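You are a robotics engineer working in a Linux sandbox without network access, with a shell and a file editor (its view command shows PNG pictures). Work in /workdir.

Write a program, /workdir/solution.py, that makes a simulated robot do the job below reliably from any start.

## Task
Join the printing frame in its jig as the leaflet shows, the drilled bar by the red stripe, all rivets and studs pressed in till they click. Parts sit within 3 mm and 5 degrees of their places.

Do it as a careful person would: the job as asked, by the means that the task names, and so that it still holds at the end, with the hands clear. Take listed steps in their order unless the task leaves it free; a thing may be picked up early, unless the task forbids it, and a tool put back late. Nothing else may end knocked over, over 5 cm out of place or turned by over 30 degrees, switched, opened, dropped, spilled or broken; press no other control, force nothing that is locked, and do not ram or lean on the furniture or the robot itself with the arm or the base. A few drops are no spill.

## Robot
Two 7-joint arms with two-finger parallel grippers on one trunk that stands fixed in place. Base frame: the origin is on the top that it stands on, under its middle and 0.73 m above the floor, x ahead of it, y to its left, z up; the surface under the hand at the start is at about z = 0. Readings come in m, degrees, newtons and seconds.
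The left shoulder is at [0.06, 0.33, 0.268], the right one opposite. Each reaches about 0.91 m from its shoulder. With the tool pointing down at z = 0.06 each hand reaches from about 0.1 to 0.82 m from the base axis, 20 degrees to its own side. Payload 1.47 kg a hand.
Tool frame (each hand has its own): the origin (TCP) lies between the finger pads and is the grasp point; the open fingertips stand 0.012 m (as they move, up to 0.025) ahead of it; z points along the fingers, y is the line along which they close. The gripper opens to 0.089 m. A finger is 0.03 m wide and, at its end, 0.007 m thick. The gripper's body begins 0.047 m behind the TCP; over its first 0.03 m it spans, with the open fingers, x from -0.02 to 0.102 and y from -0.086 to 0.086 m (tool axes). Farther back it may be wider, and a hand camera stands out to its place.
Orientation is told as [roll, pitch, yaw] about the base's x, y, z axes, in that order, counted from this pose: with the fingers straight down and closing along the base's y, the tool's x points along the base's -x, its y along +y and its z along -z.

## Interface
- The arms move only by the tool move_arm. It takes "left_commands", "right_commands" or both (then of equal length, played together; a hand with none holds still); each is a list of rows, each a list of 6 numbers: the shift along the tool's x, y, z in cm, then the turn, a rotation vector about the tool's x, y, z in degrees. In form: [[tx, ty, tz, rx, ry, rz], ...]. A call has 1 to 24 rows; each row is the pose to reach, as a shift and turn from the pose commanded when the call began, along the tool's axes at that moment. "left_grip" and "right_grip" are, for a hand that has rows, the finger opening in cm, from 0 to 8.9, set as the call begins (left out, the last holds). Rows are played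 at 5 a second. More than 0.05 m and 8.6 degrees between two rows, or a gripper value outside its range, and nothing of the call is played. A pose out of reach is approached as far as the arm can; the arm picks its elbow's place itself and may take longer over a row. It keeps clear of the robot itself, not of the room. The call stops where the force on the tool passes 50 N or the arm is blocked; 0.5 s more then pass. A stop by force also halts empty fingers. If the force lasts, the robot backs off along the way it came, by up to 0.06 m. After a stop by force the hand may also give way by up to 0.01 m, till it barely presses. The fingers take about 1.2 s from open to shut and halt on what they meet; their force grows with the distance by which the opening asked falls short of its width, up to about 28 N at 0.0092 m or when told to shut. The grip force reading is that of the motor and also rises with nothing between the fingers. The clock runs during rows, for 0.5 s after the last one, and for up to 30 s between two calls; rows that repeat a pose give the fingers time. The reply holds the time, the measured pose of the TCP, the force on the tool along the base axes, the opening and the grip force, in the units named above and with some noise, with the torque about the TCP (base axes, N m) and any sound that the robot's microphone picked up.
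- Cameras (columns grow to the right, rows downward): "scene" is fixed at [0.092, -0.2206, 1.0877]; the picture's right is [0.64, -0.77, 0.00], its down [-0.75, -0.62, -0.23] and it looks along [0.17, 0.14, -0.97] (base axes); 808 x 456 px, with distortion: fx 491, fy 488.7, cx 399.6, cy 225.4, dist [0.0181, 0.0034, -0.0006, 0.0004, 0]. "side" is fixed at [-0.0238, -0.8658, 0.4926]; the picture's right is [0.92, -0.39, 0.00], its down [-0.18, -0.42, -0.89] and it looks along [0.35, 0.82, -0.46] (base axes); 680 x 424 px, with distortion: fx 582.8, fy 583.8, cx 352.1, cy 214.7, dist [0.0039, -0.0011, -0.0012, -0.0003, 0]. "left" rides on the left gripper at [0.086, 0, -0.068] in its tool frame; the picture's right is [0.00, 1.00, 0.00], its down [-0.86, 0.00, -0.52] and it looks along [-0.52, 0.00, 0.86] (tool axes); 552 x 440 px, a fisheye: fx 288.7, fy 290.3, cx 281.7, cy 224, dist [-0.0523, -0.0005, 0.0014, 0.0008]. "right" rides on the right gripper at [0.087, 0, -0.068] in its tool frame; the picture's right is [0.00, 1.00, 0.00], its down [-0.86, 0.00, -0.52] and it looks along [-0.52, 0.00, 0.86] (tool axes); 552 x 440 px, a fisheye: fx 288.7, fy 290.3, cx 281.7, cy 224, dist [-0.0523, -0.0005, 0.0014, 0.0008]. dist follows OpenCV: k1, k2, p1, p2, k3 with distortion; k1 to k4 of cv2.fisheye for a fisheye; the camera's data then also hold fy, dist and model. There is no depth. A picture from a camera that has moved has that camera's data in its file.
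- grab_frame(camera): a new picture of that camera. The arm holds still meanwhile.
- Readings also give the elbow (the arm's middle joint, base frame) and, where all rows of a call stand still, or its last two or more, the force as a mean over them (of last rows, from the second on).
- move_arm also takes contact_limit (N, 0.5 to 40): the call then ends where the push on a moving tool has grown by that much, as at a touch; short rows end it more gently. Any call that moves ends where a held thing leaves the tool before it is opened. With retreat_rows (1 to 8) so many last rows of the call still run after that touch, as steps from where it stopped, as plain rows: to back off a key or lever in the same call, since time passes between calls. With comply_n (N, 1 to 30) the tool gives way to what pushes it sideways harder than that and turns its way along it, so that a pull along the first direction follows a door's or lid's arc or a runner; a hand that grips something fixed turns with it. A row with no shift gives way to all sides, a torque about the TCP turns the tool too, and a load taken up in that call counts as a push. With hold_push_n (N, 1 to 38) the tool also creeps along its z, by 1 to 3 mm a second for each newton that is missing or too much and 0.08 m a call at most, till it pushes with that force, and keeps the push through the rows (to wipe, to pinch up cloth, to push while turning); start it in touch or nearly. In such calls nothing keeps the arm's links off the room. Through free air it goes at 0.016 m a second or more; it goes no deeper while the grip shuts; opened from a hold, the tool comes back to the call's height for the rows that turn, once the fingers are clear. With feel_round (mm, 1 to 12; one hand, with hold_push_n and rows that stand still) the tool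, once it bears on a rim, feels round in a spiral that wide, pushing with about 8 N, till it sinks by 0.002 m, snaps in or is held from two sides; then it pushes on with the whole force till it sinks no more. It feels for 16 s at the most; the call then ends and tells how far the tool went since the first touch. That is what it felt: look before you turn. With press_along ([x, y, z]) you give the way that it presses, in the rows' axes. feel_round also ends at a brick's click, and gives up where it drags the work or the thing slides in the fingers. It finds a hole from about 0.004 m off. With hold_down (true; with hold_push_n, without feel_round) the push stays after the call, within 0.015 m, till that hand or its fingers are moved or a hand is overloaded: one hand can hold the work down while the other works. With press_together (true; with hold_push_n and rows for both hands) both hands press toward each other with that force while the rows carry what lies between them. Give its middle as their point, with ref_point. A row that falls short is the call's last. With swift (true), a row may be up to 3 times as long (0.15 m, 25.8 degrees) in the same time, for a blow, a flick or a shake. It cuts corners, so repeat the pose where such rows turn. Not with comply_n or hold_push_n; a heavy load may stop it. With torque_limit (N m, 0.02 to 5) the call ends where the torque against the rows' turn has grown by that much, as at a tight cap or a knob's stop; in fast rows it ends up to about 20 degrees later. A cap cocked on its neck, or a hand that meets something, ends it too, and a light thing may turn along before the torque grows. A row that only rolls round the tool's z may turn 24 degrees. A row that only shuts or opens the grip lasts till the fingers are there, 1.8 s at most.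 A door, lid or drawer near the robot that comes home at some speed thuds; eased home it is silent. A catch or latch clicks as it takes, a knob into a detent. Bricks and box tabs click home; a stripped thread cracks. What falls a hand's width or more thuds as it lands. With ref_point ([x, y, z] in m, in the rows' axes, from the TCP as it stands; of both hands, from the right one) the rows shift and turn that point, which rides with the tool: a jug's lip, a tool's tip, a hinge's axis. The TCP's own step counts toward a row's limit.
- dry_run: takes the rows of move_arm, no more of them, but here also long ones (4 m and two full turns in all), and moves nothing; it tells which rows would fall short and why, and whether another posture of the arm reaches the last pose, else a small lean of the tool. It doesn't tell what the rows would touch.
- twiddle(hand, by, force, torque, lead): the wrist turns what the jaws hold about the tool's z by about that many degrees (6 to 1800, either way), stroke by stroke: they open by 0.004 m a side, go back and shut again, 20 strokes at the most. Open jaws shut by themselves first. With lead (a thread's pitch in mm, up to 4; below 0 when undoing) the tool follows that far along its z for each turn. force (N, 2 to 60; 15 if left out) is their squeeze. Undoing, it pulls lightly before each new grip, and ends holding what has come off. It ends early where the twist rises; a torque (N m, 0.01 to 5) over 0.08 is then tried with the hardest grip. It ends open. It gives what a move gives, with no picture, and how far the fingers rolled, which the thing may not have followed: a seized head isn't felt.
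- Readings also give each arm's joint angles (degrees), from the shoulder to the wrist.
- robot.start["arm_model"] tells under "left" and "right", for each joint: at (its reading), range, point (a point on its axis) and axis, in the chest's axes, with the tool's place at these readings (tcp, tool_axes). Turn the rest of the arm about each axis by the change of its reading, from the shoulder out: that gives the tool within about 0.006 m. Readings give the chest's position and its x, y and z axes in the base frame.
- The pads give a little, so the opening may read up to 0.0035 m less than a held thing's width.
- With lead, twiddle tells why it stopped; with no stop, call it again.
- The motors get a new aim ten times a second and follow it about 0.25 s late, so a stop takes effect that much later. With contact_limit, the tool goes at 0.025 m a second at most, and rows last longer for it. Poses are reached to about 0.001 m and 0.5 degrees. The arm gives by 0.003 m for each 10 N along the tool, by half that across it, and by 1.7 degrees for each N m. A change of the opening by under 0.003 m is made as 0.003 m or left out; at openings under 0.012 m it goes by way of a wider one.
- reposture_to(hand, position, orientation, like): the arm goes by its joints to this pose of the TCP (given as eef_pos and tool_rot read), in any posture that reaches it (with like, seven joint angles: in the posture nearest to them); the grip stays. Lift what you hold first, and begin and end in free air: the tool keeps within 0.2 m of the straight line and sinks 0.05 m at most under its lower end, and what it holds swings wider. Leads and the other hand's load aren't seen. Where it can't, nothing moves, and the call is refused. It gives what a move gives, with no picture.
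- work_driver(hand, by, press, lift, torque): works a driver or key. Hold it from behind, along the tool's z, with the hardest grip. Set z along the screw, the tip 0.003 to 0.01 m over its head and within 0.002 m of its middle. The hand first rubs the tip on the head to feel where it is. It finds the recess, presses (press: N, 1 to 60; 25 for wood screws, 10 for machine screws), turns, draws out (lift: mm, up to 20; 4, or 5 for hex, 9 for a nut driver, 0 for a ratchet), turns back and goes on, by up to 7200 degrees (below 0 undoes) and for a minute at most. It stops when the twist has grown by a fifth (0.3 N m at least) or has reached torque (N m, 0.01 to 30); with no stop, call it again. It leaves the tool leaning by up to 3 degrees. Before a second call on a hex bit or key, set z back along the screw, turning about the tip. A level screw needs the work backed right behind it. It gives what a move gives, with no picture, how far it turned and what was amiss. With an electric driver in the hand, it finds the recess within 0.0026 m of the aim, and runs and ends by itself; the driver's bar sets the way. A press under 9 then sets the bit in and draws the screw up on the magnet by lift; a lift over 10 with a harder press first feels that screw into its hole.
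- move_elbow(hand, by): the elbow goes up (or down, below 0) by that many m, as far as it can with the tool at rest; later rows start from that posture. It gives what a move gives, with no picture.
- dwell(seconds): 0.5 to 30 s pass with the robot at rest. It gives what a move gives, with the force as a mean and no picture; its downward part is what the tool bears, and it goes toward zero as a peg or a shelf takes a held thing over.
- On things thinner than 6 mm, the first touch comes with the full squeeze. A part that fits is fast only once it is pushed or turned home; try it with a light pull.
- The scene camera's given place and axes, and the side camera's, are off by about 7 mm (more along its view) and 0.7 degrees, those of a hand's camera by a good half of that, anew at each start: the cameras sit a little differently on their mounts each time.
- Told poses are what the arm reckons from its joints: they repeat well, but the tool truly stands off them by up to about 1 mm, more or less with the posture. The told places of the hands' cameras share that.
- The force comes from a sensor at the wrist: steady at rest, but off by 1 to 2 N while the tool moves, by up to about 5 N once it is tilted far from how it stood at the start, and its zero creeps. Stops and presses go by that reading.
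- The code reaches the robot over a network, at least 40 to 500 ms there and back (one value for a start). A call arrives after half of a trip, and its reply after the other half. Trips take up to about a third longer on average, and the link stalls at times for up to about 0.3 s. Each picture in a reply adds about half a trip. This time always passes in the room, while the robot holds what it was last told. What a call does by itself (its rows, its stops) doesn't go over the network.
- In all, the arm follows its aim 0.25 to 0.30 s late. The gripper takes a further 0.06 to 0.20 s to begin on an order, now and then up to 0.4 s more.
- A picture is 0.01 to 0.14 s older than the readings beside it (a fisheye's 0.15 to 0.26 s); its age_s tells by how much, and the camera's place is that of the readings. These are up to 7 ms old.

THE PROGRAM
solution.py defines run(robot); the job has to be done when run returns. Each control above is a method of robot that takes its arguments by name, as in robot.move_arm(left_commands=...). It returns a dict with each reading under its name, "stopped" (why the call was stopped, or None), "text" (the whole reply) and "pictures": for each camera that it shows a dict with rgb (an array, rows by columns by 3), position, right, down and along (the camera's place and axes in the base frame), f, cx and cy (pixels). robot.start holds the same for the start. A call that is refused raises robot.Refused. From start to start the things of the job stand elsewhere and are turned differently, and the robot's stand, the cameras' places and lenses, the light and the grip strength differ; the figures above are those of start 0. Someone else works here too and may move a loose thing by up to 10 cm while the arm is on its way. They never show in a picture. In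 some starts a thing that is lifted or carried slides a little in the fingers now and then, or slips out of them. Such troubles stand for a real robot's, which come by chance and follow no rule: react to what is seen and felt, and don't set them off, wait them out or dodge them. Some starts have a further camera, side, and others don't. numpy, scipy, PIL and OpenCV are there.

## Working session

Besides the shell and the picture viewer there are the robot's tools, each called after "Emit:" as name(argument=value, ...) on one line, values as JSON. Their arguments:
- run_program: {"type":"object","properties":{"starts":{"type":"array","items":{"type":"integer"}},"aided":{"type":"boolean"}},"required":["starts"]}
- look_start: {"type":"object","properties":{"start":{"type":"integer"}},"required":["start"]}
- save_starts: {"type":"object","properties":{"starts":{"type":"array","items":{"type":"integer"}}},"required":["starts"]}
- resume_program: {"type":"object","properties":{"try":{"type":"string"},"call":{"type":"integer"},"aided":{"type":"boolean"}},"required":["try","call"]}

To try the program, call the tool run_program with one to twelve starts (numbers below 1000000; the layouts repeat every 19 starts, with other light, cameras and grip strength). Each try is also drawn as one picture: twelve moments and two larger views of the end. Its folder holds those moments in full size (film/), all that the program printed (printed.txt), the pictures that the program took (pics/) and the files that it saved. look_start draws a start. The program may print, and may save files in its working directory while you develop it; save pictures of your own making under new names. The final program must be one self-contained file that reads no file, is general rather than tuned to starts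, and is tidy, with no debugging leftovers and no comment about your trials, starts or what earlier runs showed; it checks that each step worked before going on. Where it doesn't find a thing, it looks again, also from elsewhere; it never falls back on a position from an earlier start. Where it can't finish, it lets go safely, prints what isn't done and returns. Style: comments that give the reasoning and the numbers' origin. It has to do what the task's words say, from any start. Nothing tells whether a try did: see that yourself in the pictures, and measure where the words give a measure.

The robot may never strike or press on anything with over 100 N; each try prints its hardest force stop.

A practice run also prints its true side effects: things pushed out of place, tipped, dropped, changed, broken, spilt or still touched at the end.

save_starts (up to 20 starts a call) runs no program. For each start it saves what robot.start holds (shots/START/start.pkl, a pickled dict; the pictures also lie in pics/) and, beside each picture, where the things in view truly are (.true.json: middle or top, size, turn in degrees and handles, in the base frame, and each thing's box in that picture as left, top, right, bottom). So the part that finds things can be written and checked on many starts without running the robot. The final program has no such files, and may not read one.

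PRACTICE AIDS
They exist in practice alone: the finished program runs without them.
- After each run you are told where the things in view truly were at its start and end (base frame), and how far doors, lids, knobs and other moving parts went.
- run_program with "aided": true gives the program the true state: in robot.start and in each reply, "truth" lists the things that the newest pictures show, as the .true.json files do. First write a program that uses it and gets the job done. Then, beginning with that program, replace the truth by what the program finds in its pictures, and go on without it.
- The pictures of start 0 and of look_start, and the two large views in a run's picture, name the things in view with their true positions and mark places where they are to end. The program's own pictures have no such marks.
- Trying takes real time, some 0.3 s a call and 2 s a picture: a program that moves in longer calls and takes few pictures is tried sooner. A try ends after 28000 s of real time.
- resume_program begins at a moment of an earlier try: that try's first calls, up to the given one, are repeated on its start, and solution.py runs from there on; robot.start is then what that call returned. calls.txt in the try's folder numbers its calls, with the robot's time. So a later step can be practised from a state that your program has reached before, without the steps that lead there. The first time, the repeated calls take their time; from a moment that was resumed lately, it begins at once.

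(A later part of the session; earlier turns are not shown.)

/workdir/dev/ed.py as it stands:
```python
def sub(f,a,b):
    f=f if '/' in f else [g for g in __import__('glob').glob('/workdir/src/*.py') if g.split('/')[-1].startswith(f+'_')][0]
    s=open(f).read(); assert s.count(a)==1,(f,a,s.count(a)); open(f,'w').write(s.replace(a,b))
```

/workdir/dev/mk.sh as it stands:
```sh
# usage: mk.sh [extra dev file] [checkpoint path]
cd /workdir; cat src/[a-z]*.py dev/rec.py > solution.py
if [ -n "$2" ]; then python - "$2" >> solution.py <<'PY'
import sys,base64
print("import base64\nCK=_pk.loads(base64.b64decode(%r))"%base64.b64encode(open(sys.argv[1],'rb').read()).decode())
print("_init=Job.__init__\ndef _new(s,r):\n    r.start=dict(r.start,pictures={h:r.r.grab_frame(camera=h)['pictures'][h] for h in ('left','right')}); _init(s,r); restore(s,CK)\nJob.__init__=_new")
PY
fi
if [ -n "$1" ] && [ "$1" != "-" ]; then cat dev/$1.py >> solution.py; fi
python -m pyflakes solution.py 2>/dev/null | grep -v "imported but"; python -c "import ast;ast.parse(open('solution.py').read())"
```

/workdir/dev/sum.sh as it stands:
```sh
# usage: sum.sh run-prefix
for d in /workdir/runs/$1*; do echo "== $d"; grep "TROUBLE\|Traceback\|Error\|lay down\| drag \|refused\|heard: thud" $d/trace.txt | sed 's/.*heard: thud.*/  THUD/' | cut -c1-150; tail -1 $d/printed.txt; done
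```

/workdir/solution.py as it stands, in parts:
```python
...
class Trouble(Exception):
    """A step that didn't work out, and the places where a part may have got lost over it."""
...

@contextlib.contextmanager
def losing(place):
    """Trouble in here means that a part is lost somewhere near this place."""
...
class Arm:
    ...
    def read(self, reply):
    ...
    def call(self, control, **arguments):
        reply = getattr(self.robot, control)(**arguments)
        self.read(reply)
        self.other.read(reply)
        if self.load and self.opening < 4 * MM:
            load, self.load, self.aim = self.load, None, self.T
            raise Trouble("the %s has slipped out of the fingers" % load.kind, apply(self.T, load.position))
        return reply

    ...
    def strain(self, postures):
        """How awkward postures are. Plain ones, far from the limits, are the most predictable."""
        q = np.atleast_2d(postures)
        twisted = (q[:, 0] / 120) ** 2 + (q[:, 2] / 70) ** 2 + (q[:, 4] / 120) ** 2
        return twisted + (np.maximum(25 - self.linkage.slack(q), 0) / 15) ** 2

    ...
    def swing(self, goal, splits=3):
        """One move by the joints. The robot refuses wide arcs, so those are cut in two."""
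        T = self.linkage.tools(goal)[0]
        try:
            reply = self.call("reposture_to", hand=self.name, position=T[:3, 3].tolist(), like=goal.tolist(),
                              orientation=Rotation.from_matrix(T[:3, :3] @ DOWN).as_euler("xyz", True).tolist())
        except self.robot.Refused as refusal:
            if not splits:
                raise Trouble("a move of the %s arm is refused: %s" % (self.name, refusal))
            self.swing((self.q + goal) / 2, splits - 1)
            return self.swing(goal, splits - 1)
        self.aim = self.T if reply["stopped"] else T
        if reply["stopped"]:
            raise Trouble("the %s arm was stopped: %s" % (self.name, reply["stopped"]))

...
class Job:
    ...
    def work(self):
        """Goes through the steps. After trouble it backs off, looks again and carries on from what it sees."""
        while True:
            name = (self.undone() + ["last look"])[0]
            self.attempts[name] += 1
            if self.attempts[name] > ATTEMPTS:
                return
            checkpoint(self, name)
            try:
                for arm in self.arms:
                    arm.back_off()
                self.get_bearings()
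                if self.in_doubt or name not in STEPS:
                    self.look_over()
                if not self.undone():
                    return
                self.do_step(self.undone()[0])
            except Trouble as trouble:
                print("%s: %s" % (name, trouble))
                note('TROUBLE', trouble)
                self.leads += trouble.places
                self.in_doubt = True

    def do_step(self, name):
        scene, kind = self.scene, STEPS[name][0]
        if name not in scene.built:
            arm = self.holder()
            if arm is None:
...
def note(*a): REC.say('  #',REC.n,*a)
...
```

```bash
cd /workdir && cat src/dd_find.py; sed -n 305,345p src/g_job.py
```

```text
# ---------------------------------------------------------------------------
# Finding things
# ---------------------------------------------------------------------------

TABLE = ((0.0, 0.72), (-0.62, 0.56))  # its extent in x and y
CELL = 3 * MM


def plan_map(views, material, points):
    """How much the views agree that the material is at these points, and how many see each."""
    total, count = 0, 0
    for view in views:
        pixels = view.project(points)
        seen = view.sample(view.clear(), pixels)
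        total, count = total + seen * view.sample(view.map(material), pixels), count + seen
    return total / np.maximum(count, 1), count


def grid(area, z, cell=CELL):
    x, y = np.meshgrid(*(np.arange(low, high, cell) for low, high in area))
    return np.dstack([x, y, np.full(x.shape, z)])


def search(views, patches, yaws, count=1):
    """The likeliest places of a pattern on the table, as (score, pose), best first.

    A patch is a level rectangle in mm: (material, z, x range, y range, weight).
    """
    layers = {(material, z): plan_map(views, material, grid(TABLE, z * MM))[0] for material, z, *_ in patches}
    size = int(max(np.hypot(np.abs(xs).max(), np.abs(ys).max()) for _, _, xs, ys, _ in patches) * MM / CELL) + 2
    cells = grid([(-size, size + 1)] * 2, 0, 1) * CELL / MM
    scores = []
    for yaw in yaws:
        x, y, _ = np.moveaxis(cells @ rot(Z, yaw), -1, 0)
        kernels = dict.fromkeys(layers, 0)
        for material, z, xs, ys, weight in patches:
            inside = step(np.minimum(np.minimum(x - min(xs), max(xs) - x), np.minimum(y - min(ys), max(ys) - y)), -1.5, 1.5)
            kernels[material, z] = kernels[material, z] + weight * inside / inside.sum()
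        scores.append(sum(cv2.filter2D(layers[key], -1, kernel, borderType=cv2.BORDER_CONSTANT)
                          for key, kernel in kernels.items()))
    best, turn = np.max(scores, axis=0), np.argmax(scores, axis=0)
    peaks = np.argwhere(best == cv2.dilate(best, np.ones((7, 7))))
    places = grid(TABLE, 0)
    return [(best[i, j], upright(*places[i, j], yaws[turn[i, j]]))
            for i, j in peaks[np.argsort(-best[tuple(peaks.T)])[:count]]]


def find_jig(views):
    """The jig, by its yellow stops round a blue plate and by the stripe, or None."""
    patches = [("red", PLATE, (-65, 65), (110, 122), 0.35), ("plate", PLATE, (-90, 90), (-65, 65), 0.25)]
    for i, j in itertools.product((-1, 1), repeat=2):
        patches.append(("yellow", 26, (94 * i, 128 * i), (106 * j, 116 * j), 0.08))
        patches.append(("yellow", 26, (131 * i, 141 * i), (69 * j, 103 * j), 0.08))
    score, T = search(views, patches, np.arange(0, 360, 4))[0]
    return fit(Thing("jig", JIG, T), views, FLAT, (14, 10, 6, 4, 3)) if score > 0.45 else None


def find_board(views):
    """The rivets' board, a light block on a dark base, or None."""
    patches = [("wood", 33, (-46, 46), (-86, 86), 0.6), ("timber", 9, (-66, 66), (-106, 106), 0.4)]
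    for side in (-1, 1):
        patches.append(("timber", 9, (76 * side, 96 * side), (-100, 100), -0.25))
        patches.append(("timber", 9, (-60, 60), (116 * side, 136 * side), -0.25))
    score, T = search(views, patches, np.arange(0, 180, 4))[0]
    board = fit(Thing("board", RIVET_BOARD, T), views, FLAT, (12, 8, 5, 3))
    return board if score > 0.4 and support(board, views) > 0.3 else None


def find_leaflet(views):
    """The leaflet, which faces the robot from the back of the table, or None.

    Its paper is lighter or darker than the table, as the light falls. So the search goes by the
    step in brightness across its four edges, which has one sign along an edge.
    """
    foot, top = LEAFLET[0].corners[:2]
    across, up = np.array([-2 * foot[0], 0, 0]), top - foot
    share = np.linspace(0.05, 0.95, 10)[:, None]
    edges = np.array([foot + share * across, top + share * across, foot + share * up, foot + across + share * up])
    inward = 4 * MM * unit(np.array([up, -up, across, -across]))[:, None]
    images = [np.log(view.colour.mean(2) + 0.1) for view in views]

    def ranked(xs, ys, yaws):
        places, rows = np.array(list(itertools.product(xs, ys, [0]))), []
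        for yaw in yaws:
            points = places[:, None, None, None] + np.array([edges + inward, edges - inward]) @ rot(Z, yaw).T
            score = 0
            for view, image in zip(views, images):
                pixels = view.project(points)
                light, seen = view.sample(image, pixels), view.sample(view.clear(), pixels).min(1)
                score += np.abs((seen * np.clip((light[:, 0] - light[:, 1]) / 0.1, -1, 1)).sum(2)).sum(1)
            rows += [(score[k], *places[k, :2], yaw) for k in np.argsort(-score)[:3]]
        return sorted(rows, reverse=True)

    rough = ranked(np.arange(0.42, 0.62, 0.005), np.arange(-0.2, 0.15, 0.007), np.arange(-110, -69, 1.5))
    fine = np.arange(-2, 3)
    score, x, y, yaw = max(ranked(x + 2 * MM * fine, y + 2 * MM * fine, yaw + 0.5 * fine)[0] for _, x, y, yaw in rough[:12])
    note('leaflet', np.round([score, x, y, yaw], 3))
    return Thing("leaflet", LEAFLET, upright(x, y, 0, yaw)) if score > 8 * len(views) else None


def find_bars(views, known, spot, radius, count):
    """Up to `count` bars round a spot, besides the known things, however they have come to lie."""
    candidates = []
    # Their tops are this high on the table, on the timber board or the jig's plate, and on other things.
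    for half, top in itertools.product((130, 105), (25, 34, 46, 58)):
        patches = [("wood", top, (4 - half, half - 4), (-11, 11), 1.0)]
        for side in (-1, 1):
            patches.append(("wood", top, (-half, half), (16 * side, 24 * side), -0.4))
            patches.append(("wood", top, ((half + 5) * side, (half + 20) * side), (-11, 11), -0.1))
        candidates += [(score, half, shifted(T, (top - 12) * MM * Z))
                       for score, T in search(views, patches, np.arange(0, 180, 3), 12)
                       if score > 0.2 and np.abs(T[:3, 3] - spot)[:2].max() < radius]
    bars, tried = [], []
    for score, _, T in sorted(candidates, key=lambda candidate: -candidate[0]):
        others, spine = [*known, *bars], np.outer(np.linspace(-75 * MM, 75 * MM, 16), X)
        taken = [np.median(thing.gap(apply(T, spine))) < 3 * MM for thing in others if thing.kind != "jig"]
        if any(taken) or any(apart(T, U)[0] < 0.025 and abs(T[:3, 0] @ U[:3, 0]) > 0.98 for U in tried):
            continue
        if len(bars) == count or len(tried) == count + 8:
            break
        # The length that the search preferred isn't trusted: every kind of bar is tried at the
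        # best place that was found for its own length, on each of its four faces.
        fits = []
        for kind, solids in BARS.items():
            near = [(other, U) for other, half, U in candidates if (half == 105) == (kind == "short bar")
                    and abs((U[:3, 3] - T[:3, 3]) @ T[:3, 1]) < 12 * MM and apart(U, T)[0] < 0.06]
            for roll in (0, 90, 180, 270) if near else ():
                U = max(near, key=lambda candidate: candidate[0])[1] @ pose(axes=rot(X, roll))
                bar = fit(Thing(kind, solids, U), views, FREE, (10, 6, 3), others)
                fits.append((bar_evidence(bar, views, others), bar))
        bar = fit(max(fits, key=lambda entry: entry[0])[1], views, FREE, (4, 3, 3), others)
        note('  bar', tw(bar.T), ' '.join('%s%.1f' % (b.kind[0], e) for e, b in fits), round(score, 2), round(support(bar, views, others), 2))
        tried.append(T)
        if room_around(apply(bar.T, spine), 0, others) > 5 * MM and support(bar, views, others) > 0.55:
            bars.append(bar)
    return bars


def bar_evidence(bar, views, others):
    """How well the views bear a bar out. Its ends and holes tell most about its kind and side."""
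    outlines = [Outline(view, bar, others).measure(3) for view in views]
    hits, local, material = (np.concatenate(part) for part in
                             zip(*[(o.hits(), o.local, o.material) for o in outlines]))
    telling = (np.abs(local[:, 0]) > half_length(bar) - 28 * MM) | (material == "hole")
    # A bar on its back looks much like an upright one 12 mm lower, but bars seldom float.
    foot = bar.corners()[:, 2].min() / MM
    return ((hits - 0.4) * np.where(telling, 3, 1)).sum() / 100 - 0.25 * max(foot - 14, -2 - foot, 0)


class Blots:
    """Small patches of a pin's colour in a view, where no known thing accounts for them."""

    def __init__(self, view, material, known):
        self.view, self.map = view, view.map(material)
        height, width = self.map.shape
        pixels = np.mgrid[:width:2, :height:2].T + 0.5
        depth, what = view.cast(pixels.reshape(-1, 2), known + view.held)

        def full_size(values):
            small = cv2.erode(values.astype(np.float32).reshape(pixels.shape[:2]), np.ones((3, 3)))
            return cv2.resize(small, (width, height), interpolation=cv2.INTER_NEAREST)

        depth[np.isin(what, (material, "hole", "paper"))] = 0  # the leaflet has pictures of pins
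        self.depth = full_size(np.minimum(depth, 9)) * view.clear()
        if material == "black":
            # Shade can be as dark as a rivet, but not much darker than everything round it.
            # On the jig's dark plate, it is the hue that tells.
            around = cv2.morphologyEx(view.colour, cv2.MORPH_CLOSE, np.ones((45, 45)))
            darker = step((view.colour / (around + 0.01)).min(2), 0.85, 0.62)
            self.map = self.map * np.where(full_size(what == "plate"), 1 - view.map("plate"), darker)

    def at(self, pixels, distance):
        """The likeness at these pixels, and whether something so far away would show there."""
        seen = self.view.sample(self.depth, pixels) > distance - 5 * MM
        return self.view.sample(self.map, pixels) * seen, seen

    def at_points(self, points):
        return self.at(self.view.project(points), np.linalg.norm(points - self.view.T[:3, 3], axis=-1))

    def match(self, heads, tips, radius):
        """-1 to 1: how well pins from these heads to these tips would fill the blots, and no more."""
        distance = np.linalg.norm(heads - self.view.T[:3, 3], axis=-1)[:, None]
        scale = self.view.focal[0] / distance
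        head = self.view.project(heads)
        shank = self.view.project(tips) - head
        length = np.linalg.norm(shank, axis=1, keepdims=True) + 1e-9
        along = shank / length * scale
        across = along[:, ::-1] * [1, -1]
        rim = radius + 3 * MM
        waist = head + along * np.maximum(0.8 * length / scale, rim)
        inside = [head + side * (radius - 2.5 * MM) * across for side in (-1, 1)] + [head - 3 * MM * along]
        inside += [head + share * shank for share in (0.45, 0.7, 0.92)]
        outside = [head + side * rim * across for side in (-1, 1)] + [waist + side * 7 * MM * across for side in (-1, 1)]
        outside += [head - rim * along, head + along * np.maximum(length / scale + 5 * MM, rim)]
        filled, seen = self.at(np.stack(inside, 1), distance)
        spilt, _ = self.at(np.stack(outside, 1), distance)
        return (filled + 0.5 * ~seen).mean(1) - seen.mean(1) * spilt.mean(1)


def pin_at(kind, head, direction):
    """A pin with the middle of its head here and its shank pointing this way."""
    axes = axes_from(-direction, np.cross(direction, [0.6, 0.8, 0.01]))
    return Thing(kind, PINS[kind], pose(head + HEAD_MIDDLE * direction, axes))


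def pin_evidence(pin, views, others):
    """The views' support for the outline of a pin's head and of its shank."""
    return [support(pin, views, others, lambda outline: outline.solid == part) for part in (0, 1)]


def pins_in_holes(views, places, known):
    """The pins that stand in holes at these places, which are on the wood's top."""
    pins = []
    for place in places:
        tries = [Thing(kind, solids, pose(place)) for kind, solids in PINS.items()]
        for pin in tries:
            least = [view.sample(view.map(pin.solids[0].material), view.project(place + 8 * MM * Z))
                     for view in views if view.sees(place + 8 * MM * Z)]
            if least and np.median(least) > 0.5:
                pin = fit(pin, views, FREE * [0.2, 0.2, 0.2, HELD, HELD, HELD], (6, 4, 3), known)
                if pin_evidence(pin, views, known)[0] > 0.45 and np.linalg.norm(pin.position - place) < 5 * MM:
                    pins.append(pin.at(shifted(pin.T, max(place[2] - pin.position[2], 0) * Z)))
    return pins


def likely_pins(views, kind, known, spot, radius):
    """Guesses at a pin that lies about round a spot, besides the known things, the likeliest first."""
    rise = np.linspace(-0.9, 1, 160)  # directions that are spread evenly, by the golden angle
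    turn = 2.39996 * np.arange(160)
    directions = np.column_stack([np.sqrt(1 - rise ** 2) * np.cos(turn), np.sqrt(1 - rise ** 2) * np.sin(turn), rise])
    model = Thing(kind, PINS[kind], np.eye(4))
    width, length = pin_size(model)
    blots = [Blots(view, model.solids[0].material, known) for view in views]

    def clearance(points):
        return np.minimum(points[:, 2], room_around(points[:, None], 0, known))

    # A head can only be where all views that see the place show its colour, and it lies on something.
    area = [(max(at - radius, low), min(at + radius, high)) for at, (low, high) in zip(spot, TABLE)]
    heads = np.array([grid(area, z, 2 * MM) for z in np.arange(4 * MM, 56 * MM, 2 * MM)]).reshape(-1, 3)
    lookers = np.zeros(len(heads))
    for blot in blots:
        colour, seen = blot.at_points(heads)
        heads, lookers = (values[(colour > 0.4) | ~seen] for values in (heads, lookers + seen))
    heads = heads[lookers >= 2]
    height = clearance(heads)
    heads, height = (values[(height > 3.5 * MM) & (height < 22 * MM)] for values in (heads, height))
    if not len(heads):
        return
    scores = []
    for direction in directions:
        tips = heads + (length + HEAD_MIDDLE) * direction
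        match = np.mean([blot.match(heads, tips, width / 2) for blot in blots], axis=0)
        scores.append(match - (clearance(tips) < -2 * MM))
    scores = np.transpose(scores) - np.maximum(height - 11 * MM, 0)[:, None] / 0.05
    for _ in range(8):
        i, k = np.unravel_index(scores.argmax(), scores.shape)
        if scores[i, k] < 0.45:
            return
        yield pin_at(kind, heads[i], directions[k])
        scores[np.ix_(np.linalg.norm(heads - heads[i], axis=1) < 8 * MM, directions @ directions[k] > 0.8)] = -1


def loose_pin(views, guesses, known):
    """The pin that the views bear out best, fitted from one of these guesses, or None."""
    best, most = None, 0.9
    for guess in guesses:
        # Shade spoils the guesses by a few mm, so the fit begins both with a narrow and a wide search.
        for reaches in ((5, 4, 3, 3), (12, 9, 6, 4, 3, 3)):
            pin = fit(guess, views, FREE * [0.3, 0.3, 0.3, 1, 1, 1], reaches, known)
            evidence = pin_evidence(pin, views, known)
            note('  pin', tw(guess.T)[:3], (-guess.T[:3, 2]).round(2), np.round(evidence, 2), tw(pin.T)[:3], (-pin.T[:3, 2]).round(2))
            if evidence[0] > 0.35 and sum(evidence) > most and room_around(pin.position[None], 0, known) > -3 * MM:
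                best, most = pin.at(shifted(pin.T, max(-pin.corners()[:, 2].min(), 0) * Z)), sum(evidence)
            if most > 1.35:
                return best
    return best

    def plan_take(self, arm, choices, name=None):
        """The best of some (cost, grip, part), as ((grip, part), postures), or None.

        With a step's name, the grip must also serve to put the part in.
        """
        onward = {}

        def planner(grip, part):
            take = arm.plan_reach(grip.T, grip.opening, self.scene.things(but=part), 0.07)
            if not take or name is None:
                return take
            # The way on depends on little but how the part sits in the hand.
            key = tuple(np.round(grip.load.T[:3, 2], 2)) + tuple(np.round(grip.load.position / 0.02))
            if key not in onward:
                onward[key] = self.plan_set(arm, grip.load, name, take[1][0])
            return onward[key] and (take[0] + onward[key][0], take[1])

        # After grasps that failed, chance has a say, so that the same one isn't tried over and over.
        chance = np.random.default_rng(self.misses)
        return cheapest((cost + chance.uniform(0, 2 * max(self.misses - 1, 0)), (grip, part),
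                         lambda way=(grip, part): planner(*way)) for cost, grip, part in choices)

    def fetch(self, name):
        """Takes a part for a step, to put it in or else to lay it down better. Returns the arm that has it."""
        scene, kind, turn = self.scene, STEPS[name][0], 11 * self.attempts[name] - 11
        parts = self.seek(kind, turn)
        self.tried.append(parts[0].position)
        for arm in self.arms_for(parts[0].position):
            self.use(arm)
            if kind in BARS:
                direct = rough = [(cost, grip, parts[0]) for cost, grip in bar_grips(parts[0])]
            else:
                parts = [self.inspect_pin(arm, parts[0], turn)]
                pin, others = parts[0], scene.things(but=parts[0])
                direct, rough = (((cost, grip, pin) for cost, grip in pin_grips(pin, others, to_insert))
                                 for to_insert in (True, False))
                # The slope of a pin that leans with its shank up can't be measured well enough.
                direct = direct if pin.T[2, 2] > 0.1 else ()
            best = self.plan_take(arm, direct, name) or self.plan_take(arm, rough)
```

```bash
cd /workdir && cp -r src v/src_backup_3 && python - <<'E'
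exec(open('dev/ed.py').read())
sub('e','''@contextlib.contextmanager
def losing''','''class Refusal(Trouble):
    """A call that the robot wouldn't carry out."""


@contextlib.contextmanager
def losing''')
sub('e','''        reply = getattr(self.robot, control)(**arguments)
        self.read(reply)''','''        try:
            reply = getattr(self.robot, control)(**arguments)
        except self.robot.Refused as reason:
            raise Refusal("a move of the %s arm is refused: %s" % (self.name, reason))
        self.read(reply)''')
sub('e','''        except self.robot.Refused as refusal:
            if not splits:
                raise Trouble("a move of the %s arm is refused: %s" % (self.name, refusal))
''','''        except Refusal:
            if not splits:
                raise
''')
sub('e','''        return twisted + (np.maximum(25''','''        return twisted + 1.5 * (q[:, 5] < 0) + (np.maximum(25''')
sub('g','''                self.leads += trouble.places
                self.in_doubt = True
''','''                self.leads += trouble.places
                self.in_doubt = True
            except (ValueError, IndexError) as error:  # pictures that show nothing of use leave a fit without data
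                print("%s: a measurement failed (%s)" % (name, error))
                note('TROUBLE', __import__('traceback').format_exc())
                self.in_doubt = True
''')
E
sh dev/mk.sh; grep -n "Refused" solution.py
```

```text
1125:        except self.robot.Refused as reason:
2211:        s.r=robot; s.start=robot.start; s.Refused=robot.Refused; s.log=[]; s.n=0; s.last=robot.start; s.t0=_tm.time(); s.lines=[]; s.quiet=quiet
2218:            except s.Refused as e:
```

Emit:
run_program(starts=[5,6,12,14,3,10,11,16,19,37,23,32])

```text
start 5: the program ran to its end; ended at 1110 s after 555 calls; force stops 0; side effects: none; picture: runs/014_start5/film.png
truly, at the start (base frame, m): frame jig middle [0.308, -0.011, 0.015], turned -90.0 degrees; short bar middle [0.311, 0.416, 0.019], turned 36.0 degrees; drilled long bar middle [0.282, 0.313, 0.021], turned 5.0 degrees; short bar middle [0.287, 0.255, 0.021], turned 5.0 degrees; plain long bar middle [0.292, 0.197, 0.021], turned 5.0 degrees; black push rivet middle [0.256, -0.246, 0.028], turned -84.0 degrees; black push rivet middle [0.266, -0.409, 0.007], turned 123.0 degrees; black push rivet middle [0.298, -0.168, 0.013], turned 119.0 degrees; black push rivet middle [0.302, -0.328, 0.016], turned 141.0 degrees; red register stud middle [0.385, -0.233, 0.036], turned -84.0 degrees; red register stud middle [0.391, -0.292, 0.036], turned -84.0 degrees; rivet board middle [0.323, -0.269, 0.017], turned -84.0 degrees; frame leaflet middle [0.585, -0.051, 0.133], turned -90.0 degrees; timber board middle [0.287, 0.284, 0.009], turned -85.0 degrees
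truly, at the end (base frame, m): frame jig middle [0.308, -0.011, 0.015], turned -90.0 degrees; short bar middle [0.309, 0.106, 0.024], turned 0.0 degrees; drilled long bar middle [0.401, -0.01, 0.024], turned 90.0 degrees; short bar middle [0.309, -0.128, 0.024], turned 0.0 degrees; plain long bar middle [0.217, -0.011, 0.024], turned 90.0 degrees; black push rivet middle [0.401, -0.127, 0.031], turned -134.0 degrees; black push rivet middle [0.217, 0.106, 0.031], turned -22.0 degrees; black push rivet middle [0.401, 0.107, 0.031], turned 82.0 degrees; black push rivet middle [0.217, -0.128, 0.031], turned 92.0 degrees; red register stud middle [0.401, 0.04, 0.039], turned 7.0 degrees; red register stud middle [0.401, -0.06, 0.039], turned 46.0 degrees; rivet board middle [0.323, -0.269, 0.017], turned -84.0 degrees; timber board middle [0.287, 0.284, 0.009], turned -85.0 degrees
first short bar: the fingers missed the short bar
The frame is joined.

start 6: the program ran to its end; ended at 729 s after 435 calls; force stops 0; side effects: none; picture: runs/014_start6/film.png
truly, at the start (base frame, m): frame jig middle [0.358, -0.061, 0.015], turned -90.0 degrees; short bar middle [0.343, 0.348, 0.021], turned -17.0 degrees; drilled long bar middle [0.3, 0.302, 0.021], turned -13.0 degrees; short bar middle [0.309, 0.238, 0.021], turned -17.0 degrees; plain long bar middle [0.291, 0.182, 0.021], turned -17.0 degrees; black push rivet middle [0.345, -0.335, 0.028], turned -91.0 degrees; black push rivet middle [0.344, -0.454, 0.007], turned -119.0 degrees; black push rivet middle [0.321, -0.252, 0.007], turned -80.0 degrees; black push rivet middle [0.409, -0.396, 0.028], turned -91.0 degrees; red register stud middle [0.475, -0.336, 0.036], turned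 -91.0 degrees; red register stud middle [0.474, -0.396, 0.036], turned -91.0 degrees; rivet board middle [0.41, -0.366, 0.017], turned -91.0 degrees; frame leaflet middle [0.606, -0.034, 0.133], turned -90.0 degrees; timber board middle [0.32, 0.264, 0.009], turned -107.0 degrees
truly, at the end (base frame, m): frame jig middle [0.358, -0.061, 0.015], turned -90.0 degrees; short bar middle [0.359, 0.057, 0.024], turned 180.0 degrees; drilled long bar middle [0.451, -0.06, 0.024], turned 90.0 degrees; short bar middle [0.359, -0.178, 0.024], turned 180.0 degrees; plain long bar middle [0.267, -0.06, 0.024], turned 90.0 degrees; black push rivet middle [0.267, 0.057, 0.031], turned -20.0 degrees; black push rivet middle [0.267, -0.177, 0.031], turned -16.0 degrees; black push rivet middle [0.451, 0.057, 0.031], turned 142.0 degrees; black push rivet middle [0.451, -0.177, 0.031], turned 178.0 degrees; red register stud middle [0.451, -0.01, 0.039], turned 4.0 degrees; red register stud middle [0.451, -0.11, 0.039], turned -121.0 degrees; rivet board middle [0.41, -0.366, 0.017], turned -90.0 degrees; timber board middle [0.32, 0.264, 0.009], turned -107.0 degrees
The frame is joined.

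start 12: the program ran to its end; ended at 1007 s after 557 calls; force stops 0; side effects: none; picture: runs/014_start12/film.png
truly, at the start (base frame, m): frame jig middle [0.308, -0.011, 0.015], turned -90.0 degrees; short bar middle [0.257, 0.434, 0.013], turned 180.0 degrees; drilled long bar middle [0.289, 0.311, 0.021], turned -2.0 degrees; short bar middle [0.287, 0.253, 0.021], turned -2.0 degrees; plain long bar middle [0.285, 0.195, 0.021], turned -2.0 degrees; black push rivet middle [0.259, -0.222, 0.007], turned -166.0 degrees; black push rivet middle [0.257, -0.406, 0.007], turned -115.0 degrees; black push rivet middle [0.361, -0.225, 0.007], turned 43.0 degrees; black push rivet middle [0.351, -0.383, 0.016], turned 179.0 degrees; red register stud middle [0.397, -0.295, 0.036], turned -94.0 degrees; red register stud middle [0.394, -0.354, 0.036], turned -94.0 degrees; frame leaflet middle [0.594, -0.005, 0.133], turned -96.0 degrees; rivet board middle [0.331, -0.32, 0.017], turned -94.0 degrees
truly, at the end (base frame, m): frame jig middle [0.308, -0.011, 0.015], turned -90.0 degrees; short bar middle [0.309, 0.107, 0.024], turned 180.0 degrees; drilled long bar middle [0.401, -0.01, 0.024], turned 90.0 degrees; short bar middle [0.309, -0.127, 0.024], turned 180.0 degrees; plain long bar middle [0.217, -0.01, 0.024], turned 90.0 degrees; black push rivet middle [0.401, -0.127, 0.031], turned 77.0 degrees; black push rivet middle [0.401, 0.107, 0.031], turned -13.0 degrees; black push rivet middle [0.218, 0.107, 0.031], turned -57.0 degrees; black push rivet middle [0.217, -0.127, 0.031], turned 59.0 degrees; red register stud middle [0.401, 0.04, 0.039], turned -126.0 degrees; red register stud middle [0.401, -0.06, 0.039],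 turned 27.0 degrees; rivet board middle [0.331, -0.32, 0.017], turned -94.0 degrees; timber board middle [0.291, 0.282, 0.009], turned -92.0 degrees
The frame is joined.

start 14: the program ran to its end; ended at 823 s after 472 calls; force stops 0; side effects: none; picture: runs/014_start14/film.png
truly, at the start (base frame, m): frame jig middle [0.318, -0.082, 0.015], turned 92.0 degrees; short bar middle [0.352, 0.303, 0.021], turned -4.0 degrees; drilled long bar middle [0.348, 0.245, 0.021], turned -4.0 degrees; short bar middle [0.345, 0.187, 0.021], turned -4.0 degrees; plain long bar middle [0.341, 0.13, 0.021], turned -4.0 degrees; black push rivet middle [0.333, -0.309, 0.028], turned -89.0 degrees; black push rivet middle [0.324, -0.414, 0.011], turned -87.0 degrees; black push rivet middle [0.378, -0.245, 0.007], turned -135.0 degrees; black push rivet middle [0.343, -0.478, 0.007], turned -92.0 degrees; red register stud middle [0.463, -0.307, 0.036], turned -89.0 degrees; red register stud middle [0.464, -0.367, 0.036], turned -89.0 degrees; frame leaflet middle [0.646, -0.033, 0.133], turned -96.0 degrees; rivet board middle [0.399, -0.338, 0.017], turned -89.0 degrees; timber board middle [0.349, 0.216, 0.009], turned -94.0 degrees
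truly, at the end (base frame, m): frame jig middle [0.318, -0.082, 0.015], turned 92.0 degrees; short bar middle [0.322, -0.199, 0.024], turned -178.0 degrees; drilled long bar middle [0.226, -0.084, 0.024], turned -88.0 degrees; short bar middle [0.314, 0.035, 0.024], turned 2.0 degrees; plain long bar middle [0.41, -0.078, 0.024], turned 92.0 degrees; black push rivet middle [0.223, 0.033, 0.031], turned -57.0 degrees; black push rivet middle [0.23, -0.201, 0.031], turned 3.0 degrees; black push rivet middle [0.414, -0.195, 0.031], turned -55.0 degrees; black push rivet middle [0.406, 0.038, 0.031], turned -42.0 degrees; red register stud middle [0.228, -0.134, 0.039], turned -125.0 degrees; red register stud middle [0.225, -0.034, 0.039], turned -17.0 degrees; rivet board middle [0.399, -0.338, 0.017], turned -89.0 degrees; timber board middle [0.349, 0.216, 0.009], turned -94.0 degrees
The frame is joined.

start 3: the program ran to its end; ended at 761 s after 438 calls; force stops 0; side effects: none; picture: runs/014_start3/film.png
truly, at the start (base frame, m): frame jig middle [0.315, -0.047, 0.015], turned -76.0 degrees; short bar middle [0.268, 0.407, 0.02], turned 16.0 degrees; drilled long bar middle [0.32, 0.32, 0.021], turned 5.0 degrees; short bar middle [0.324, 0.262, 0.021], turned 5.0 degrees; plain long bar middle [0.289, 0.19, 0.021], turned 10.0 degrees; black push rivet middle [0.244, -0.283, 0.028], turned -91.0 degrees; black push rivet middle [0.244, -0.415, 0.007], turned 64.0 degrees; black push rivet middle [0.309, -0.285, 0.028], turned -91.0 degrees; black push rivet middle [0.313, -0.429, 0.007], turned 74.0 degrees; red register stud middle [0.374, -0.286, 0.036], turned -91.0 degrees; red register stud middle [0.372, -0.346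, 0.036], turned -91.0 degrees; frame leaflet middle [0.595, 0.0, 0.133], turned -92.0 degrees; rivet board middle [0.308, -0.315, 0.017], turned -91.0 degrees; timber board middle [0.325, 0.291, 0.009], turned -85.0 degrees
truly, at the end (base frame, m): frame jig middle [0.315, -0.047, 0.015], turned -76.0 degrees; short bar middle [0.287, 0.067, 0.024], turned -166.0 degrees; drilled long bar middle [0.405, -0.024, 0.024], turned 104.0 degrees; short bar middle [0.344, -0.16, 0.024], turned 14.0 degrees; plain long bar middle [0.227, -0.068, 0.024], turned -76.0 degrees; black push rivet middle [0.199, 0.045, 0.031], turned -108.0 degrees; black push rivet middle [0.255, -0.182, 0.031], turned 91.0 degrees; black push rivet middle [0.433, -0.137, 0.031], turned 94.0 degrees; black push rivet middle [0.377, 0.09, 0.031], turned -62.0 degrees; red register stud middle [0.393, 0.025, 0.039], turned -104.0 degrees; red register stud middle [0.417, -0.072, 0.039], turned -128.0 degrees; rivet board middle [0.308, -0.315, 0.017], turned -91.0 degrees; timber board middle [0.325, 0.291, 0.009], turned -85.0 degrees
The frame is joined.

start 10: the program ran to its end; ended at 754 s after 412 calls; force stops 0; side effects: none; picture: runs/014_start10/film.png
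truly, at the start (base frame, m): frame jig middle [0.358, -0.061, 0.015], turned -90.0 degrees; short bar middle [0.314, 0.367, 0.019], turned -172.0 degrees; drilled long bar middle [0.372, 0.271, 0.021], turned -2.0 degrees; short bar middle [0.369, 0.213, 0.021], turned -2.0 degrees; plain long bar middle [0.348, 0.15, 0.021], turned 173.0 degrees; black push rivet middle [0.322, -0.237, 0.007], turned 103.0 degrees; black push rivet middle [0.364, -0.411, 0.028], turned -105.0 degrees; black push rivet middle [0.394, -0.271, 0.007], turned -24.0 degrees; black push rivet middle [0.427, -0.428, 0.028], turned -105.0 degrees; red register stud middle [0.505, -0.387, 0.036], turned -105.0 degrees; red register stud middle [0.489, -0.445, 0.036], turned -105.0 degrees; rivet board middle [0.435, -0.399, 0.017], turned -105.0 degrees; frame leaflet middle [0.64, -0.051, 0.133], turned -90.0 degrees; timber board middle [0.373, 0.242, 0.009], turned -92.0 degrees
truly, at the end (base frame, m): frame jig middle [0.358, -0.061, 0.015], turned -90.0 degrees; short bar middle [0.359, 0.056, 0.024], turned 0.0 degrees; drilled long bar middle [0.451, -0.06, 0.024], turned 90.0 degrees; short bar middle [0.359, -0.178, 0.024], turned 180.0 degrees; plain long bar middle [0.267, -0.06, 0.024], turned 90.0 degrees; black push rivet middle [0.267, -0.177, 0.031], turned -16.0 degrees; black push rivet middle [0.267, 0.057, 0.031], turned -75.0 degrees; black push rivet middle [0.451, 0.057, 0.031], turned -67.0 degrees; black push rivet middle [0.451, -0.177, 0.031], turned 165.0 degrees; red register stud middle [0.451, -0.01, 0.039], turned -35.0 degrees; red register stud middle [0.451, -0.11, 0.039], turned -95.0 degrees; rivet board middle [0.435, -0.399, 0.017], turned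 -105.0 degrees; timber board middle [0.373, 0.242, 0.009], turned -92.0 degrees
The frame is joined.

start 11: the program ran to its end; ended at 859 s after 483 calls; force stops 0; side effects: none; picture: runs/014_start11/film.png
truly, at the start (base frame, m): frame jig middle [0.358, -0.061, 0.015], turned -90.0 degrees; short bar middle [0.301, 0.333, 0.021], turned 2.0 degrees; drilled long bar middle [0.34, 0.259, 0.021], turned 5.0 degrees; short bar middle [0.345, 0.201, 0.021], turned 5.0 degrees; plain long bar middle [0.35, 0.144, 0.021], turned 5.0 degrees; black push rivet middle [0.292, -0.304, 0.028], turned -104.0 degrees; black push rivet middle [0.298, -0.402, 0.016], turned 143.0 degrees; black push rivet middle [0.365, -0.228, 0.007], turned 132.0 degrees; black push rivet middle [0.328, -0.442, 0.007], turned 35.0 degrees; red register stud middle [0.418, -0.334, 0.036], turned -104.0 degrees; red register stud middle [0.404, -0.392, 0.036], turned -104.0 degrees; frame leaflet middle [0.629, -0.118, 0.133], turned -95.0 degrees; rivet board middle [0.348, -0.348, 0.017], turned -104.0 degrees; timber board middle [0.346, 0.231, 0.009], turned -85.0 degrees
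truly, at the end (base frame, m): frame jig middle [0.358, -0.061, 0.015], turned -90.0 degrees; short bar middle [0.359, 0.057, 0.024], turned 0.0 degrees; drilled long bar middle [0.451, -0.06, 0.024], turned 90.0 degrees; short bar middle [0.359, -0.178, 0.024], turned 180.0 degrees; plain long bar middle [0.267, -0.06, 0.024], turned -90.0 degrees; black push rivet middle [0.451, -0.177, 0.031], turned 86.0 degrees; black push rivet middle [0.267, -0.177, 0.031], turned -34.0 degrees; black push rivet middle [0.267, 0.057, 0.031], turned -152.0 degrees; black push rivet middle [0.451, 0.057, 0.031], turned -12.0 degrees; red register stud middle [0.451, -0.01, 0.039], turned -112.0 degrees; red register stud middle [0.451, -0.11, 0.039], turned -152.0 degrees; rivet board middle [0.348, -0.348, 0.017], turned -104.0 degrees; timber board middle [0.346, 0.231, 0.009], turned -85.0 degrees
The frame is joined.

start 16: the program ran to its end; ended at 808 s after 449 calls; force stops 0; side effects: none; picture: runs/014_start16/film.png
truly, at the start (base frame, m): frame jig middle [0.308, -0.011, 0.015], turned -90.0 degrees; short bar middle [0.357, 0.412, 0.021], turned -32.0 degrees; drilled long bar middle [0.294, 0.341, 0.021], turned -11.0 degrees; short bar middle [0.283, 0.284, 0.021], turned -11.0 degrees; plain long bar middle [0.272, 0.227, 0.021], turned -11.0 degrees; black push rivet middle [0.322, -0.284, 0.016], turned 1.0 degrees; black push rivet middle [0.285, -0.43, 0.007], turned 22.0 degrees; black push rivet middle [0.339, -0.207, 0.007], turned -89.0 degrees; black push rivet middle [0.354, -0.386, 0.028], turned -104.0 degrees; red register stud middle [0.432, -0.344, 0.036], turned -104.0 degrees; red register stud middle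 [0.417, -0.402, 0.036], turned -104.0 degrees; rivet board middle [0.361, -0.357, 0.017], turned -104.0 degrees; frame leaflet middle [0.583, -0.016, 0.133], turned -85.0 degrees; timber board middle [0.291, 0.312, 0.009], turned -101.0 degrees
truly, at the end (base frame, m): frame jig middle [0.308, -0.011, 0.015], turned -90.0 degrees; short bar middle [0.309, 0.106, 0.024], turned 0.0 degrees; drilled long bar middle [0.401, -0.012, 0.024], turned 90.0 degrees; short bar middle [0.309, -0.128, 0.024], turned 180.0 degrees; plain long bar middle [0.217, -0.01, 0.024], turned 90.0 degrees; black push rivet middle [0.217, -0.127, 0.031], turned 23.0 degrees; black push rivet middle [0.401, 0.105, 0.031], turned 164.0 degrees; black push rivet middle [0.217, 0.107, 0.031], turned 17.0 degrees; black push rivet middle [0.401, -0.129, 0.031], turned -134.0 degrees; red register stud middle [0.401, 0.038, 0.039], turned 146.0 degrees; red register stud middle [0.401, -0.062, 0.039], turned 164.0 degrees; rivet board middle [0.361, -0.357, 0.017], turned -104.0 degrees; timber board middle [0.291, 0.312, 0.009], turned -101.0 degrees
The frame is joined.

start 19: the program ran to its end; ended at 922 s after 510 calls; force stops 0; side effects: none; picture: runs/014_start19/film.png
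truly, at the start (base frame, m): frame jig middle [0.308, -0.011, 0.015], turned -90.0 degrees; short bar middle [0.356, 0.383, 0.021], turned 176.0 degrees; drilled long bar middle [0.31, 0.322, 0.021], turned -2.0 degrees; short bar middle [0.307, 0.264, 0.021], turned -2.0 degrees; plain long bar middle [0.305, 0.206, 0.021], turned -2.0 degrees; black push rivet middle [0.296, -0.227, 0.007], turned 63.0 degrees; black push rivet middle [0.271, -0.378, 0.028], turned -90.0 degrees; black push rivet middle [0.297, -0.196, 0.007], turned 35.0 degrees; black push rivet middle [0.373, -0.432, 0.008], turned -67.0 degrees; red register stud middle [0.401, -0.318, 0.036], turned -90.0 degrees; red register stud middle [0.401, -0.378, 0.036], turned -90.0 degrees; frame leaflet middle [0.578, 0.023, 0.133], turned -91.0 degrees; rivet board middle [0.336, -0.348, 0.017], turned -90.0 degrees; timber board middle [0.312, 0.293, 0.009], turned -92.0 degrees
truly, at the end (base frame, m): frame jig middle [0.308, -0.011, 0.015], turned -90.0 degrees; short bar middle [0.309, 0.106, 0.024], turned 180.0 degrees; drilled long bar middle [0.401, -0.01, 0.024], turned 90.0 degrees; short bar middle [0.309, -0.128, 0.024], turned 180.0 degrees; plain long bar middle [0.217, -0.011, 0.024], turned -90.0 degrees; black push rivet middle [0.217, 0.106, 0.031], turned 85.0 degrees; black push rivet middle [0.401, -0.127, 0.031], turned 101.0 degrees; black push rivet middle [0.401, 0.107, 0.031], turned -144.0 degrees; black push rivet middle [0.216, -0.128, 0.031], turned -17.0 degrees; red register stud middle [0.401, 0.04, 0.039], turned -81.0 degrees; red register stud middle [0.401, -0.06, 0.039], turned -1.0 degrees; rivet board middle [0.336, -0.348, 0.017], turned -90.0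 degrees; timber board middle [0.312, 0.293, 0.009], turned -92.0 degrees
fourth rivet: the rivet has slipped out of the fingers
The frame is joined.

start 37: the program ran to its end; ended at 844 s after 488 calls; force stops 0; side effects: none; picture: runs/014_start37/film.png
truly, at the start (base frame, m): frame jig middle [0.308, -0.011, 0.015], turned -90.0 degrees; short bar middle [0.315, 0.413, 0.019], turned -150.0 degrees; drilled long bar middle [0.291, 0.311, 0.021], turned 5.0 degrees; short bar middle [0.296, 0.254, 0.021], turned 5.0 degrees; plain long bar middle [0.302, 0.196, 0.021], turned 5.0 degrees; black push rivet middle [0.258, -0.199, 0.007], turned -44.0 degrees; black push rivet middle [0.233, -0.381, 0.016], turned 138.0 degrees; black push rivet middle [0.286, -0.203, 0.007], turned -134.0 degrees; black push rivet middle [0.279, -0.386, 0.016], turned -39.0 degrees; red register stud middle [0.354, -0.294, 0.036], turned -92.0 degrees; red register stud middle [0.352, -0.354, 0.036], turned -92.0 degrees; frame leaflet middle [0.588, 0.029, 0.133], turned -82.0 degrees; rivet board middle [0.288, -0.322, 0.017], turned -92.0 degrees; timber board middle [0.297, 0.283, 0.009], turned -85.0 degrees
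truly, at the end (base frame, m): frame jig middle [0.308, -0.011, 0.015], turned -90.0 degrees; short bar middle [0.309, 0.106, 0.024], turned 180.0 degrees; drilled long bar middle [0.401, -0.012, 0.024], turned 90.0 degrees; short bar middle [0.309, -0.128, 0.024], turned 180.0 degrees; plain long bar middle [0.217, -0.01, 0.024], turned 90.0 degrees; black push rivet middle [0.217, 0.107, 0.031], turned -7.0 degrees; black push rivet middle [0.217, -0.127, 0.031], turned -16.0 degrees; black push rivet middle [0.401, -0.129, 0.031], turned 105.0 degrees; black push rivet middle [0.401, 0.105, 0.031], turned 148.0 degrees; red register stud middle [0.401, 0.038, 0.039], turned -79.0 degrees; red register stud middle [0.401, -0.062, 0.039], turned -80.0 degrees; rivet board middle [0.288, -0.322, 0.017], turned -92.0 degrees; timber board middle [0.297, 0.283, 0.009], turned -85.0 degrees
The frame is joined.

start 23: the program ran to its end; ended at 787 s after 421 calls; force stops 0; side effects: none; picture: runs/014_start23/film.png
truly, at the start (base frame, m): frame jig middle [0.358, -0.061, 0.015], turned -90.0 degrees; short bar middle [0.371, 0.353, 0.021], turned -24.0 degrees; drilled long bar middle [0.347, 0.3, 0.021], turned -24.0 degrees; short bar middle [0.324, 0.247, 0.021], turned -24.0 degrees; plain long bar middle [0.301, 0.194, 0.021], turned -24.0 degrees; black push rivet middle [0.296, -0.376, 0.028], turned -70.0 degrees; black push rivet middle [0.376, -0.537, 0.007], turned 50.0 degrees; black push rivet middle [0.311, -0.272, 0.007], turned -76.0 degrees; black push rivet middle [0.366, -0.449, 0.016], turned -167.0 degrees; red register stud middle [0.418, -0.332, 0.036], turned -70.0 degrees; red register stud middle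 [0.438, -0.388, 0.036], turned -70.0 degrees; frame leaflet middle [0.628, -0.041, 0.133], turned -90.0 degrees; rivet board middle [0.367, -0.382, 0.017], turned -70.0 degrees; timber board middle [0.338, 0.272, 0.009], turned -114.0 degrees
truly, at the end (base frame, m): frame jig middle [0.358, -0.061, 0.015], turned -90.0 degrees; short bar middle [0.359, 0.056, 0.024], turned 0.0 degrees; drilled long bar middle [0.451, -0.06, 0.024], turned 90.0 degrees; short bar middle [0.359, -0.178, 0.024], turned -180.0 degrees; plain long bar middle [0.267, -0.061, 0.024], turned 90.0 degrees; black push rivet middle [0.451, -0.177, 0.031], turned 1.0 degrees; black push rivet middle [0.451, 0.057, 0.031], turned 146.0 degrees; black push rivet middle [0.267, 0.056, 0.031], turned -105.0 degrees; black push rivet middle [0.267, -0.178, 0.031], turned -13.0 degrees; red register stud middle [0.451, -0.01, 0.039], turned -19.0 degrees; red register stud middle [0.451, -0.11, 0.039], turned -138.0 degrees; rivet board middle [0.367, -0.382, 0.017], turned -70.0 degrees; timber board middle [0.338, 0.272, 0.009], turned -114.0 degrees
The frame is joined.

start 32: the program ran to its end; ended at 813 s after 413 calls; force stops 0; side effects: none; picture: runs/014_start32/film.png
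truly, at the start (base frame, m): frame jig middle [0.308, -0.011, 0.015], turned -90.0 degrees; short bar middle [0.284, 0.398, 0.021], turned 9.0 degrees; drilled long bar middle [0.292, 0.341, 0.021], turned 9.0 degrees; short bar middle [0.301, 0.284, 0.021], turned 9.0 degrees; plain long bar middle [0.31, 0.226, 0.021], turned 9.0 degrees; black push rivet middle [0.255, -0.197, 0.007], turned -94.0 degrees; black push rivet middle [0.272, -0.342, 0.028], turned -119.0 degrees; black push rivet middle [0.298, -0.191, 0.007], turned 80.0 degrees; black push rivet middle [0.329, -0.374, 0.028], turned -119.0 degrees; red register stud middle [0.415, -0.354, 0.036], turned -119.0 degrees; red register stud middle [0.385, -0.406, 0.036], turned -119.0 degrees; frame leaflet middle [0.591, 0.029, 0.133], turned -84.0 degrees; rivet board middle [0.343, -0.348, 0.017], turned -119.0 degrees
truly, at the end (base frame, m): frame jig middle [0.308, -0.011, 0.015], turned -90.0 degrees; short bar middle [0.308, 0.107, 0.024], turned 0.0 degrees; drilled long bar middle [0.401, -0.01, 0.024], turned 90.0 degrees; short bar middle [0.309, -0.128, 0.024], turned 0.0 degrees; plain long bar middle [0.217, -0.01, 0.024], turned 90.0 degrees; black push rivet middle [0.217, -0.127, 0.031], turned 23.0 degrees; black push rivet middle [0.217, 0.107, 0.031], turned -128.0 degrees; black push rivet middle [0.401, 0.107, 0.031], turned -49.0 degrees; black push rivet middle [0.401, -0.127, 0.031], turned 30.0 degrees; red register stud middle [0.401, 0.04, 0.039], turned -148.0 degrees; red register stud middle [0.401, -0.06, 0.039], turned -149.0 degrees; rivet board middle [0.343, -0.348, 0.017], turned -119.0 degrees; timber board middle [0.3, 0.313, 0.009], turned -81.0 degrees
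The frame is joined.
```

```bash
cd /workdir && cp -r src v/src_backup_4 && sh dev/sum.sh 014; for d in runs/014*; do echo $d $(grep -c "pressed.*True" $d/trace.txt) $(grep -c "pressed.*False" $d/trace.txt) stir $(grep -c "stirred" $d/trace.txt) tips $(grep -c "tip (" $d/trace.txt) downs $(grep -c " down out" $d/trace.txt) shoves $(grep -c "shoved" $d/trace.txt); done
```

```text
== /workdir/runs/014_start10
  [refused reposture_to: it found no way there; nothing moved]
  [refused reposture_to: it found no way there; nothing moved]
The frame is joined.
== /workdir/runs/014_start11
  # 229 lay down [550.0, -420.0, 7.6] [-0.49  0.85 -0.21] fall 0.0 tool [ 0.01  0.   -1.  ]
  # 345 lay down [550.0, -420.0, 7.7] [-0.49  0.85 -0.21] fall 0.0 tool [ 0.02  0.   -1.  ]
The frame is joined.
== /workdir/runs/014_start12
  # 126 lay down [320.0, 280.0, 26.3] [ 0.   -0.57 -0.82] fall 0.0 tool [ 0.    0.82 -0.57]
  # 211 lay down [550.0, -330.0, 7.6] [ 0.98  0.   -0.21] fall 0.0 tool [ 0.31  0.   -0.95]
  # 280 lay down [550.0, -330.0, 7.7] [ 0.98  0.   -0.21] fall 0.0 tool [ 0.05 -0.   -1.  ]
  # 353 lay down [250.0, -480.0, 7.6] [-0.49 -0.85 -0.21] fall 0.0 tool [-0.02  0.01 -1.  ]
  # 424 lay down [340.0, -480.0, 8.1] [-0.49  0.85 -0.21] fall 0.5 tool [-0.    0.04 -1.  ]
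The frame is joined.
== /workdir/runs/014_start14
  # 219 lay down [520.0, -510.0, 7.7] [ 0.98  0.   -0.21] fall 0.0 tool [ 0.01 -0.02 -1.  ]
  # 284 lay down [220.0, -510.0, 11.3] [ 0.49 -0.85 -0.21] fall 3.6 tool [-0.12  0.17 -0.98]
  [refused reposture_to: it found no way there; nothing moved]
  [refused reposture_to: it found no way there; nothing moved]
  [refused reposture_to: it found no way there; nothing moved]
The frame is joined.
== /workdir/runs/014_start16
  # 316 lay down [550.0, -420.0, 7.7] [ 0.49  0.85 -0.21] fall 0.0 tool [ 0.02 -0.01 -1.  ]
The frame is joined.
== /workdir/runs/014_start19
  # 221 lay down [550.0, -300.0, 7.7] [-0.49  0.85 -0.21] fall 0.0 tool [ 0.02  0.01 -1.  ]
  [refused reposture_to: it found no way there; nothing moved]
  # 330 lay down [550.0, -450.0, 7.8] [-0.5  -0.87  0.  ] fall 0.0 tool [ 0.02 -0.01 -1.  ]
  # 331 TROUBLE the rivet has slipped out of the fingers
  # 373 lay down [550.0, -450.0, 7.6] [-0.98  0.   -0.21] fall 0.0 tool [ 0.21 -0.   -0.98]
The frame is joined.
== /workdir/runs/014_start23
The frame is joined.
== /workdir/runs/014_start3
  [refused reposture_to: it found no way there; nothing moved]
The frame is joined.
== /workdir/runs/014_start32
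  [refused reposture_to: it found no way there; nothing moved]
  [refused reposture_to: it found no way there; nothing moved]
  [refused reposture_to: it found no way there; nothing moved]
The frame is joined.
== /workdir/runs/014_start37
  [refused reposture_to: it found no way there; nothing moved]
  # 271 lay down [340.0, -480.0, 7.7] [ 0.49 -0.85 -0.21] fall 0.0 tool [ 0.02  0.01 -1.  ]
  # 340 lay down [490.0, -450.0, 7.6] [-0.98  0.   -0.21] fall 0.0 tool [-0.    0.02 -1.  ]
  [refused reposture_to: it found no way there; nothing moved]
  [refused reposture_to: it found no way there; nothing moved]
  [refused reposture_to: it found no way there; nothing moved]
  [refused reposture_to: it found no way there; nothing moved]
  [refused reposture_to: it found no way there; nothing moved]
The frame is joined.
== /workdir/runs/014_start5
  # 114 TROUBLE the fingers missed the short bar
  [refused reposture_to: it found no way there; nothing moved]
  # 334 lay down [400.0, -450.0, 12.2] [ 0.49  0.85 -0.21] fall 4.5 tool [-0.33 -0.58 -0.74]
  [refused reposture_to: it found no way there; nothing moved]
  # 394 drag [323.7, -332.5, 50.6] [ -0. -30.   0.] [ 1. -0.  0.]
  # 419 lay down [370.0, -450.0, 7.7] [ 0.49  0.85 -0.21] fall 0.0 tool [ 0.02 -0.01 -1.  ]
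The frame is joined.
== /workdir/runs/014_start6
  [refused reposture_to: it found no way there; nothing moved]
  # 301 lay down [310.0, -510.0, 7.7] [ 0.49 -0.85 -0.21] fall 0.0 tool [ 0.01  0.01 -1.  ]
The frame is joined.
runs/014_start10 6 0 stir 0 tips 6 downs 4 shoves 1
runs/014_start11 6 3 stir 0 tips 6 downs 6 shoves 1
runs/014_start12 6 2 stir 0 tips 6 downs 4 shoves 1
runs/014_start14 6 1 stir 0 tips 6 downs 4 shoves 1
runs/014_start16 6 2 stir 0 tips 7 downs 6 shoves 1
runs/014_start19 6 1 stir 1 tips 6 downs 4 shoves 1
runs/014_start23 6 2 stir 0 tips 8 downs 4 shoves 1
runs/014_start3 6 1 stir 0 tips 6 downs 7 shoves 1
runs/014_start32 6 2 stir 0 tips 6 downs 4 shoves 1
runs/014_start37 6 3 stir 0 tips 7 downs 5 shoves 1
runs/014_start5 6 2 stir 0 tips 6 downs 11 shoves 1
runs/014_start6 6 1 stir 0 tips 6 downs 4 shoves 1
```

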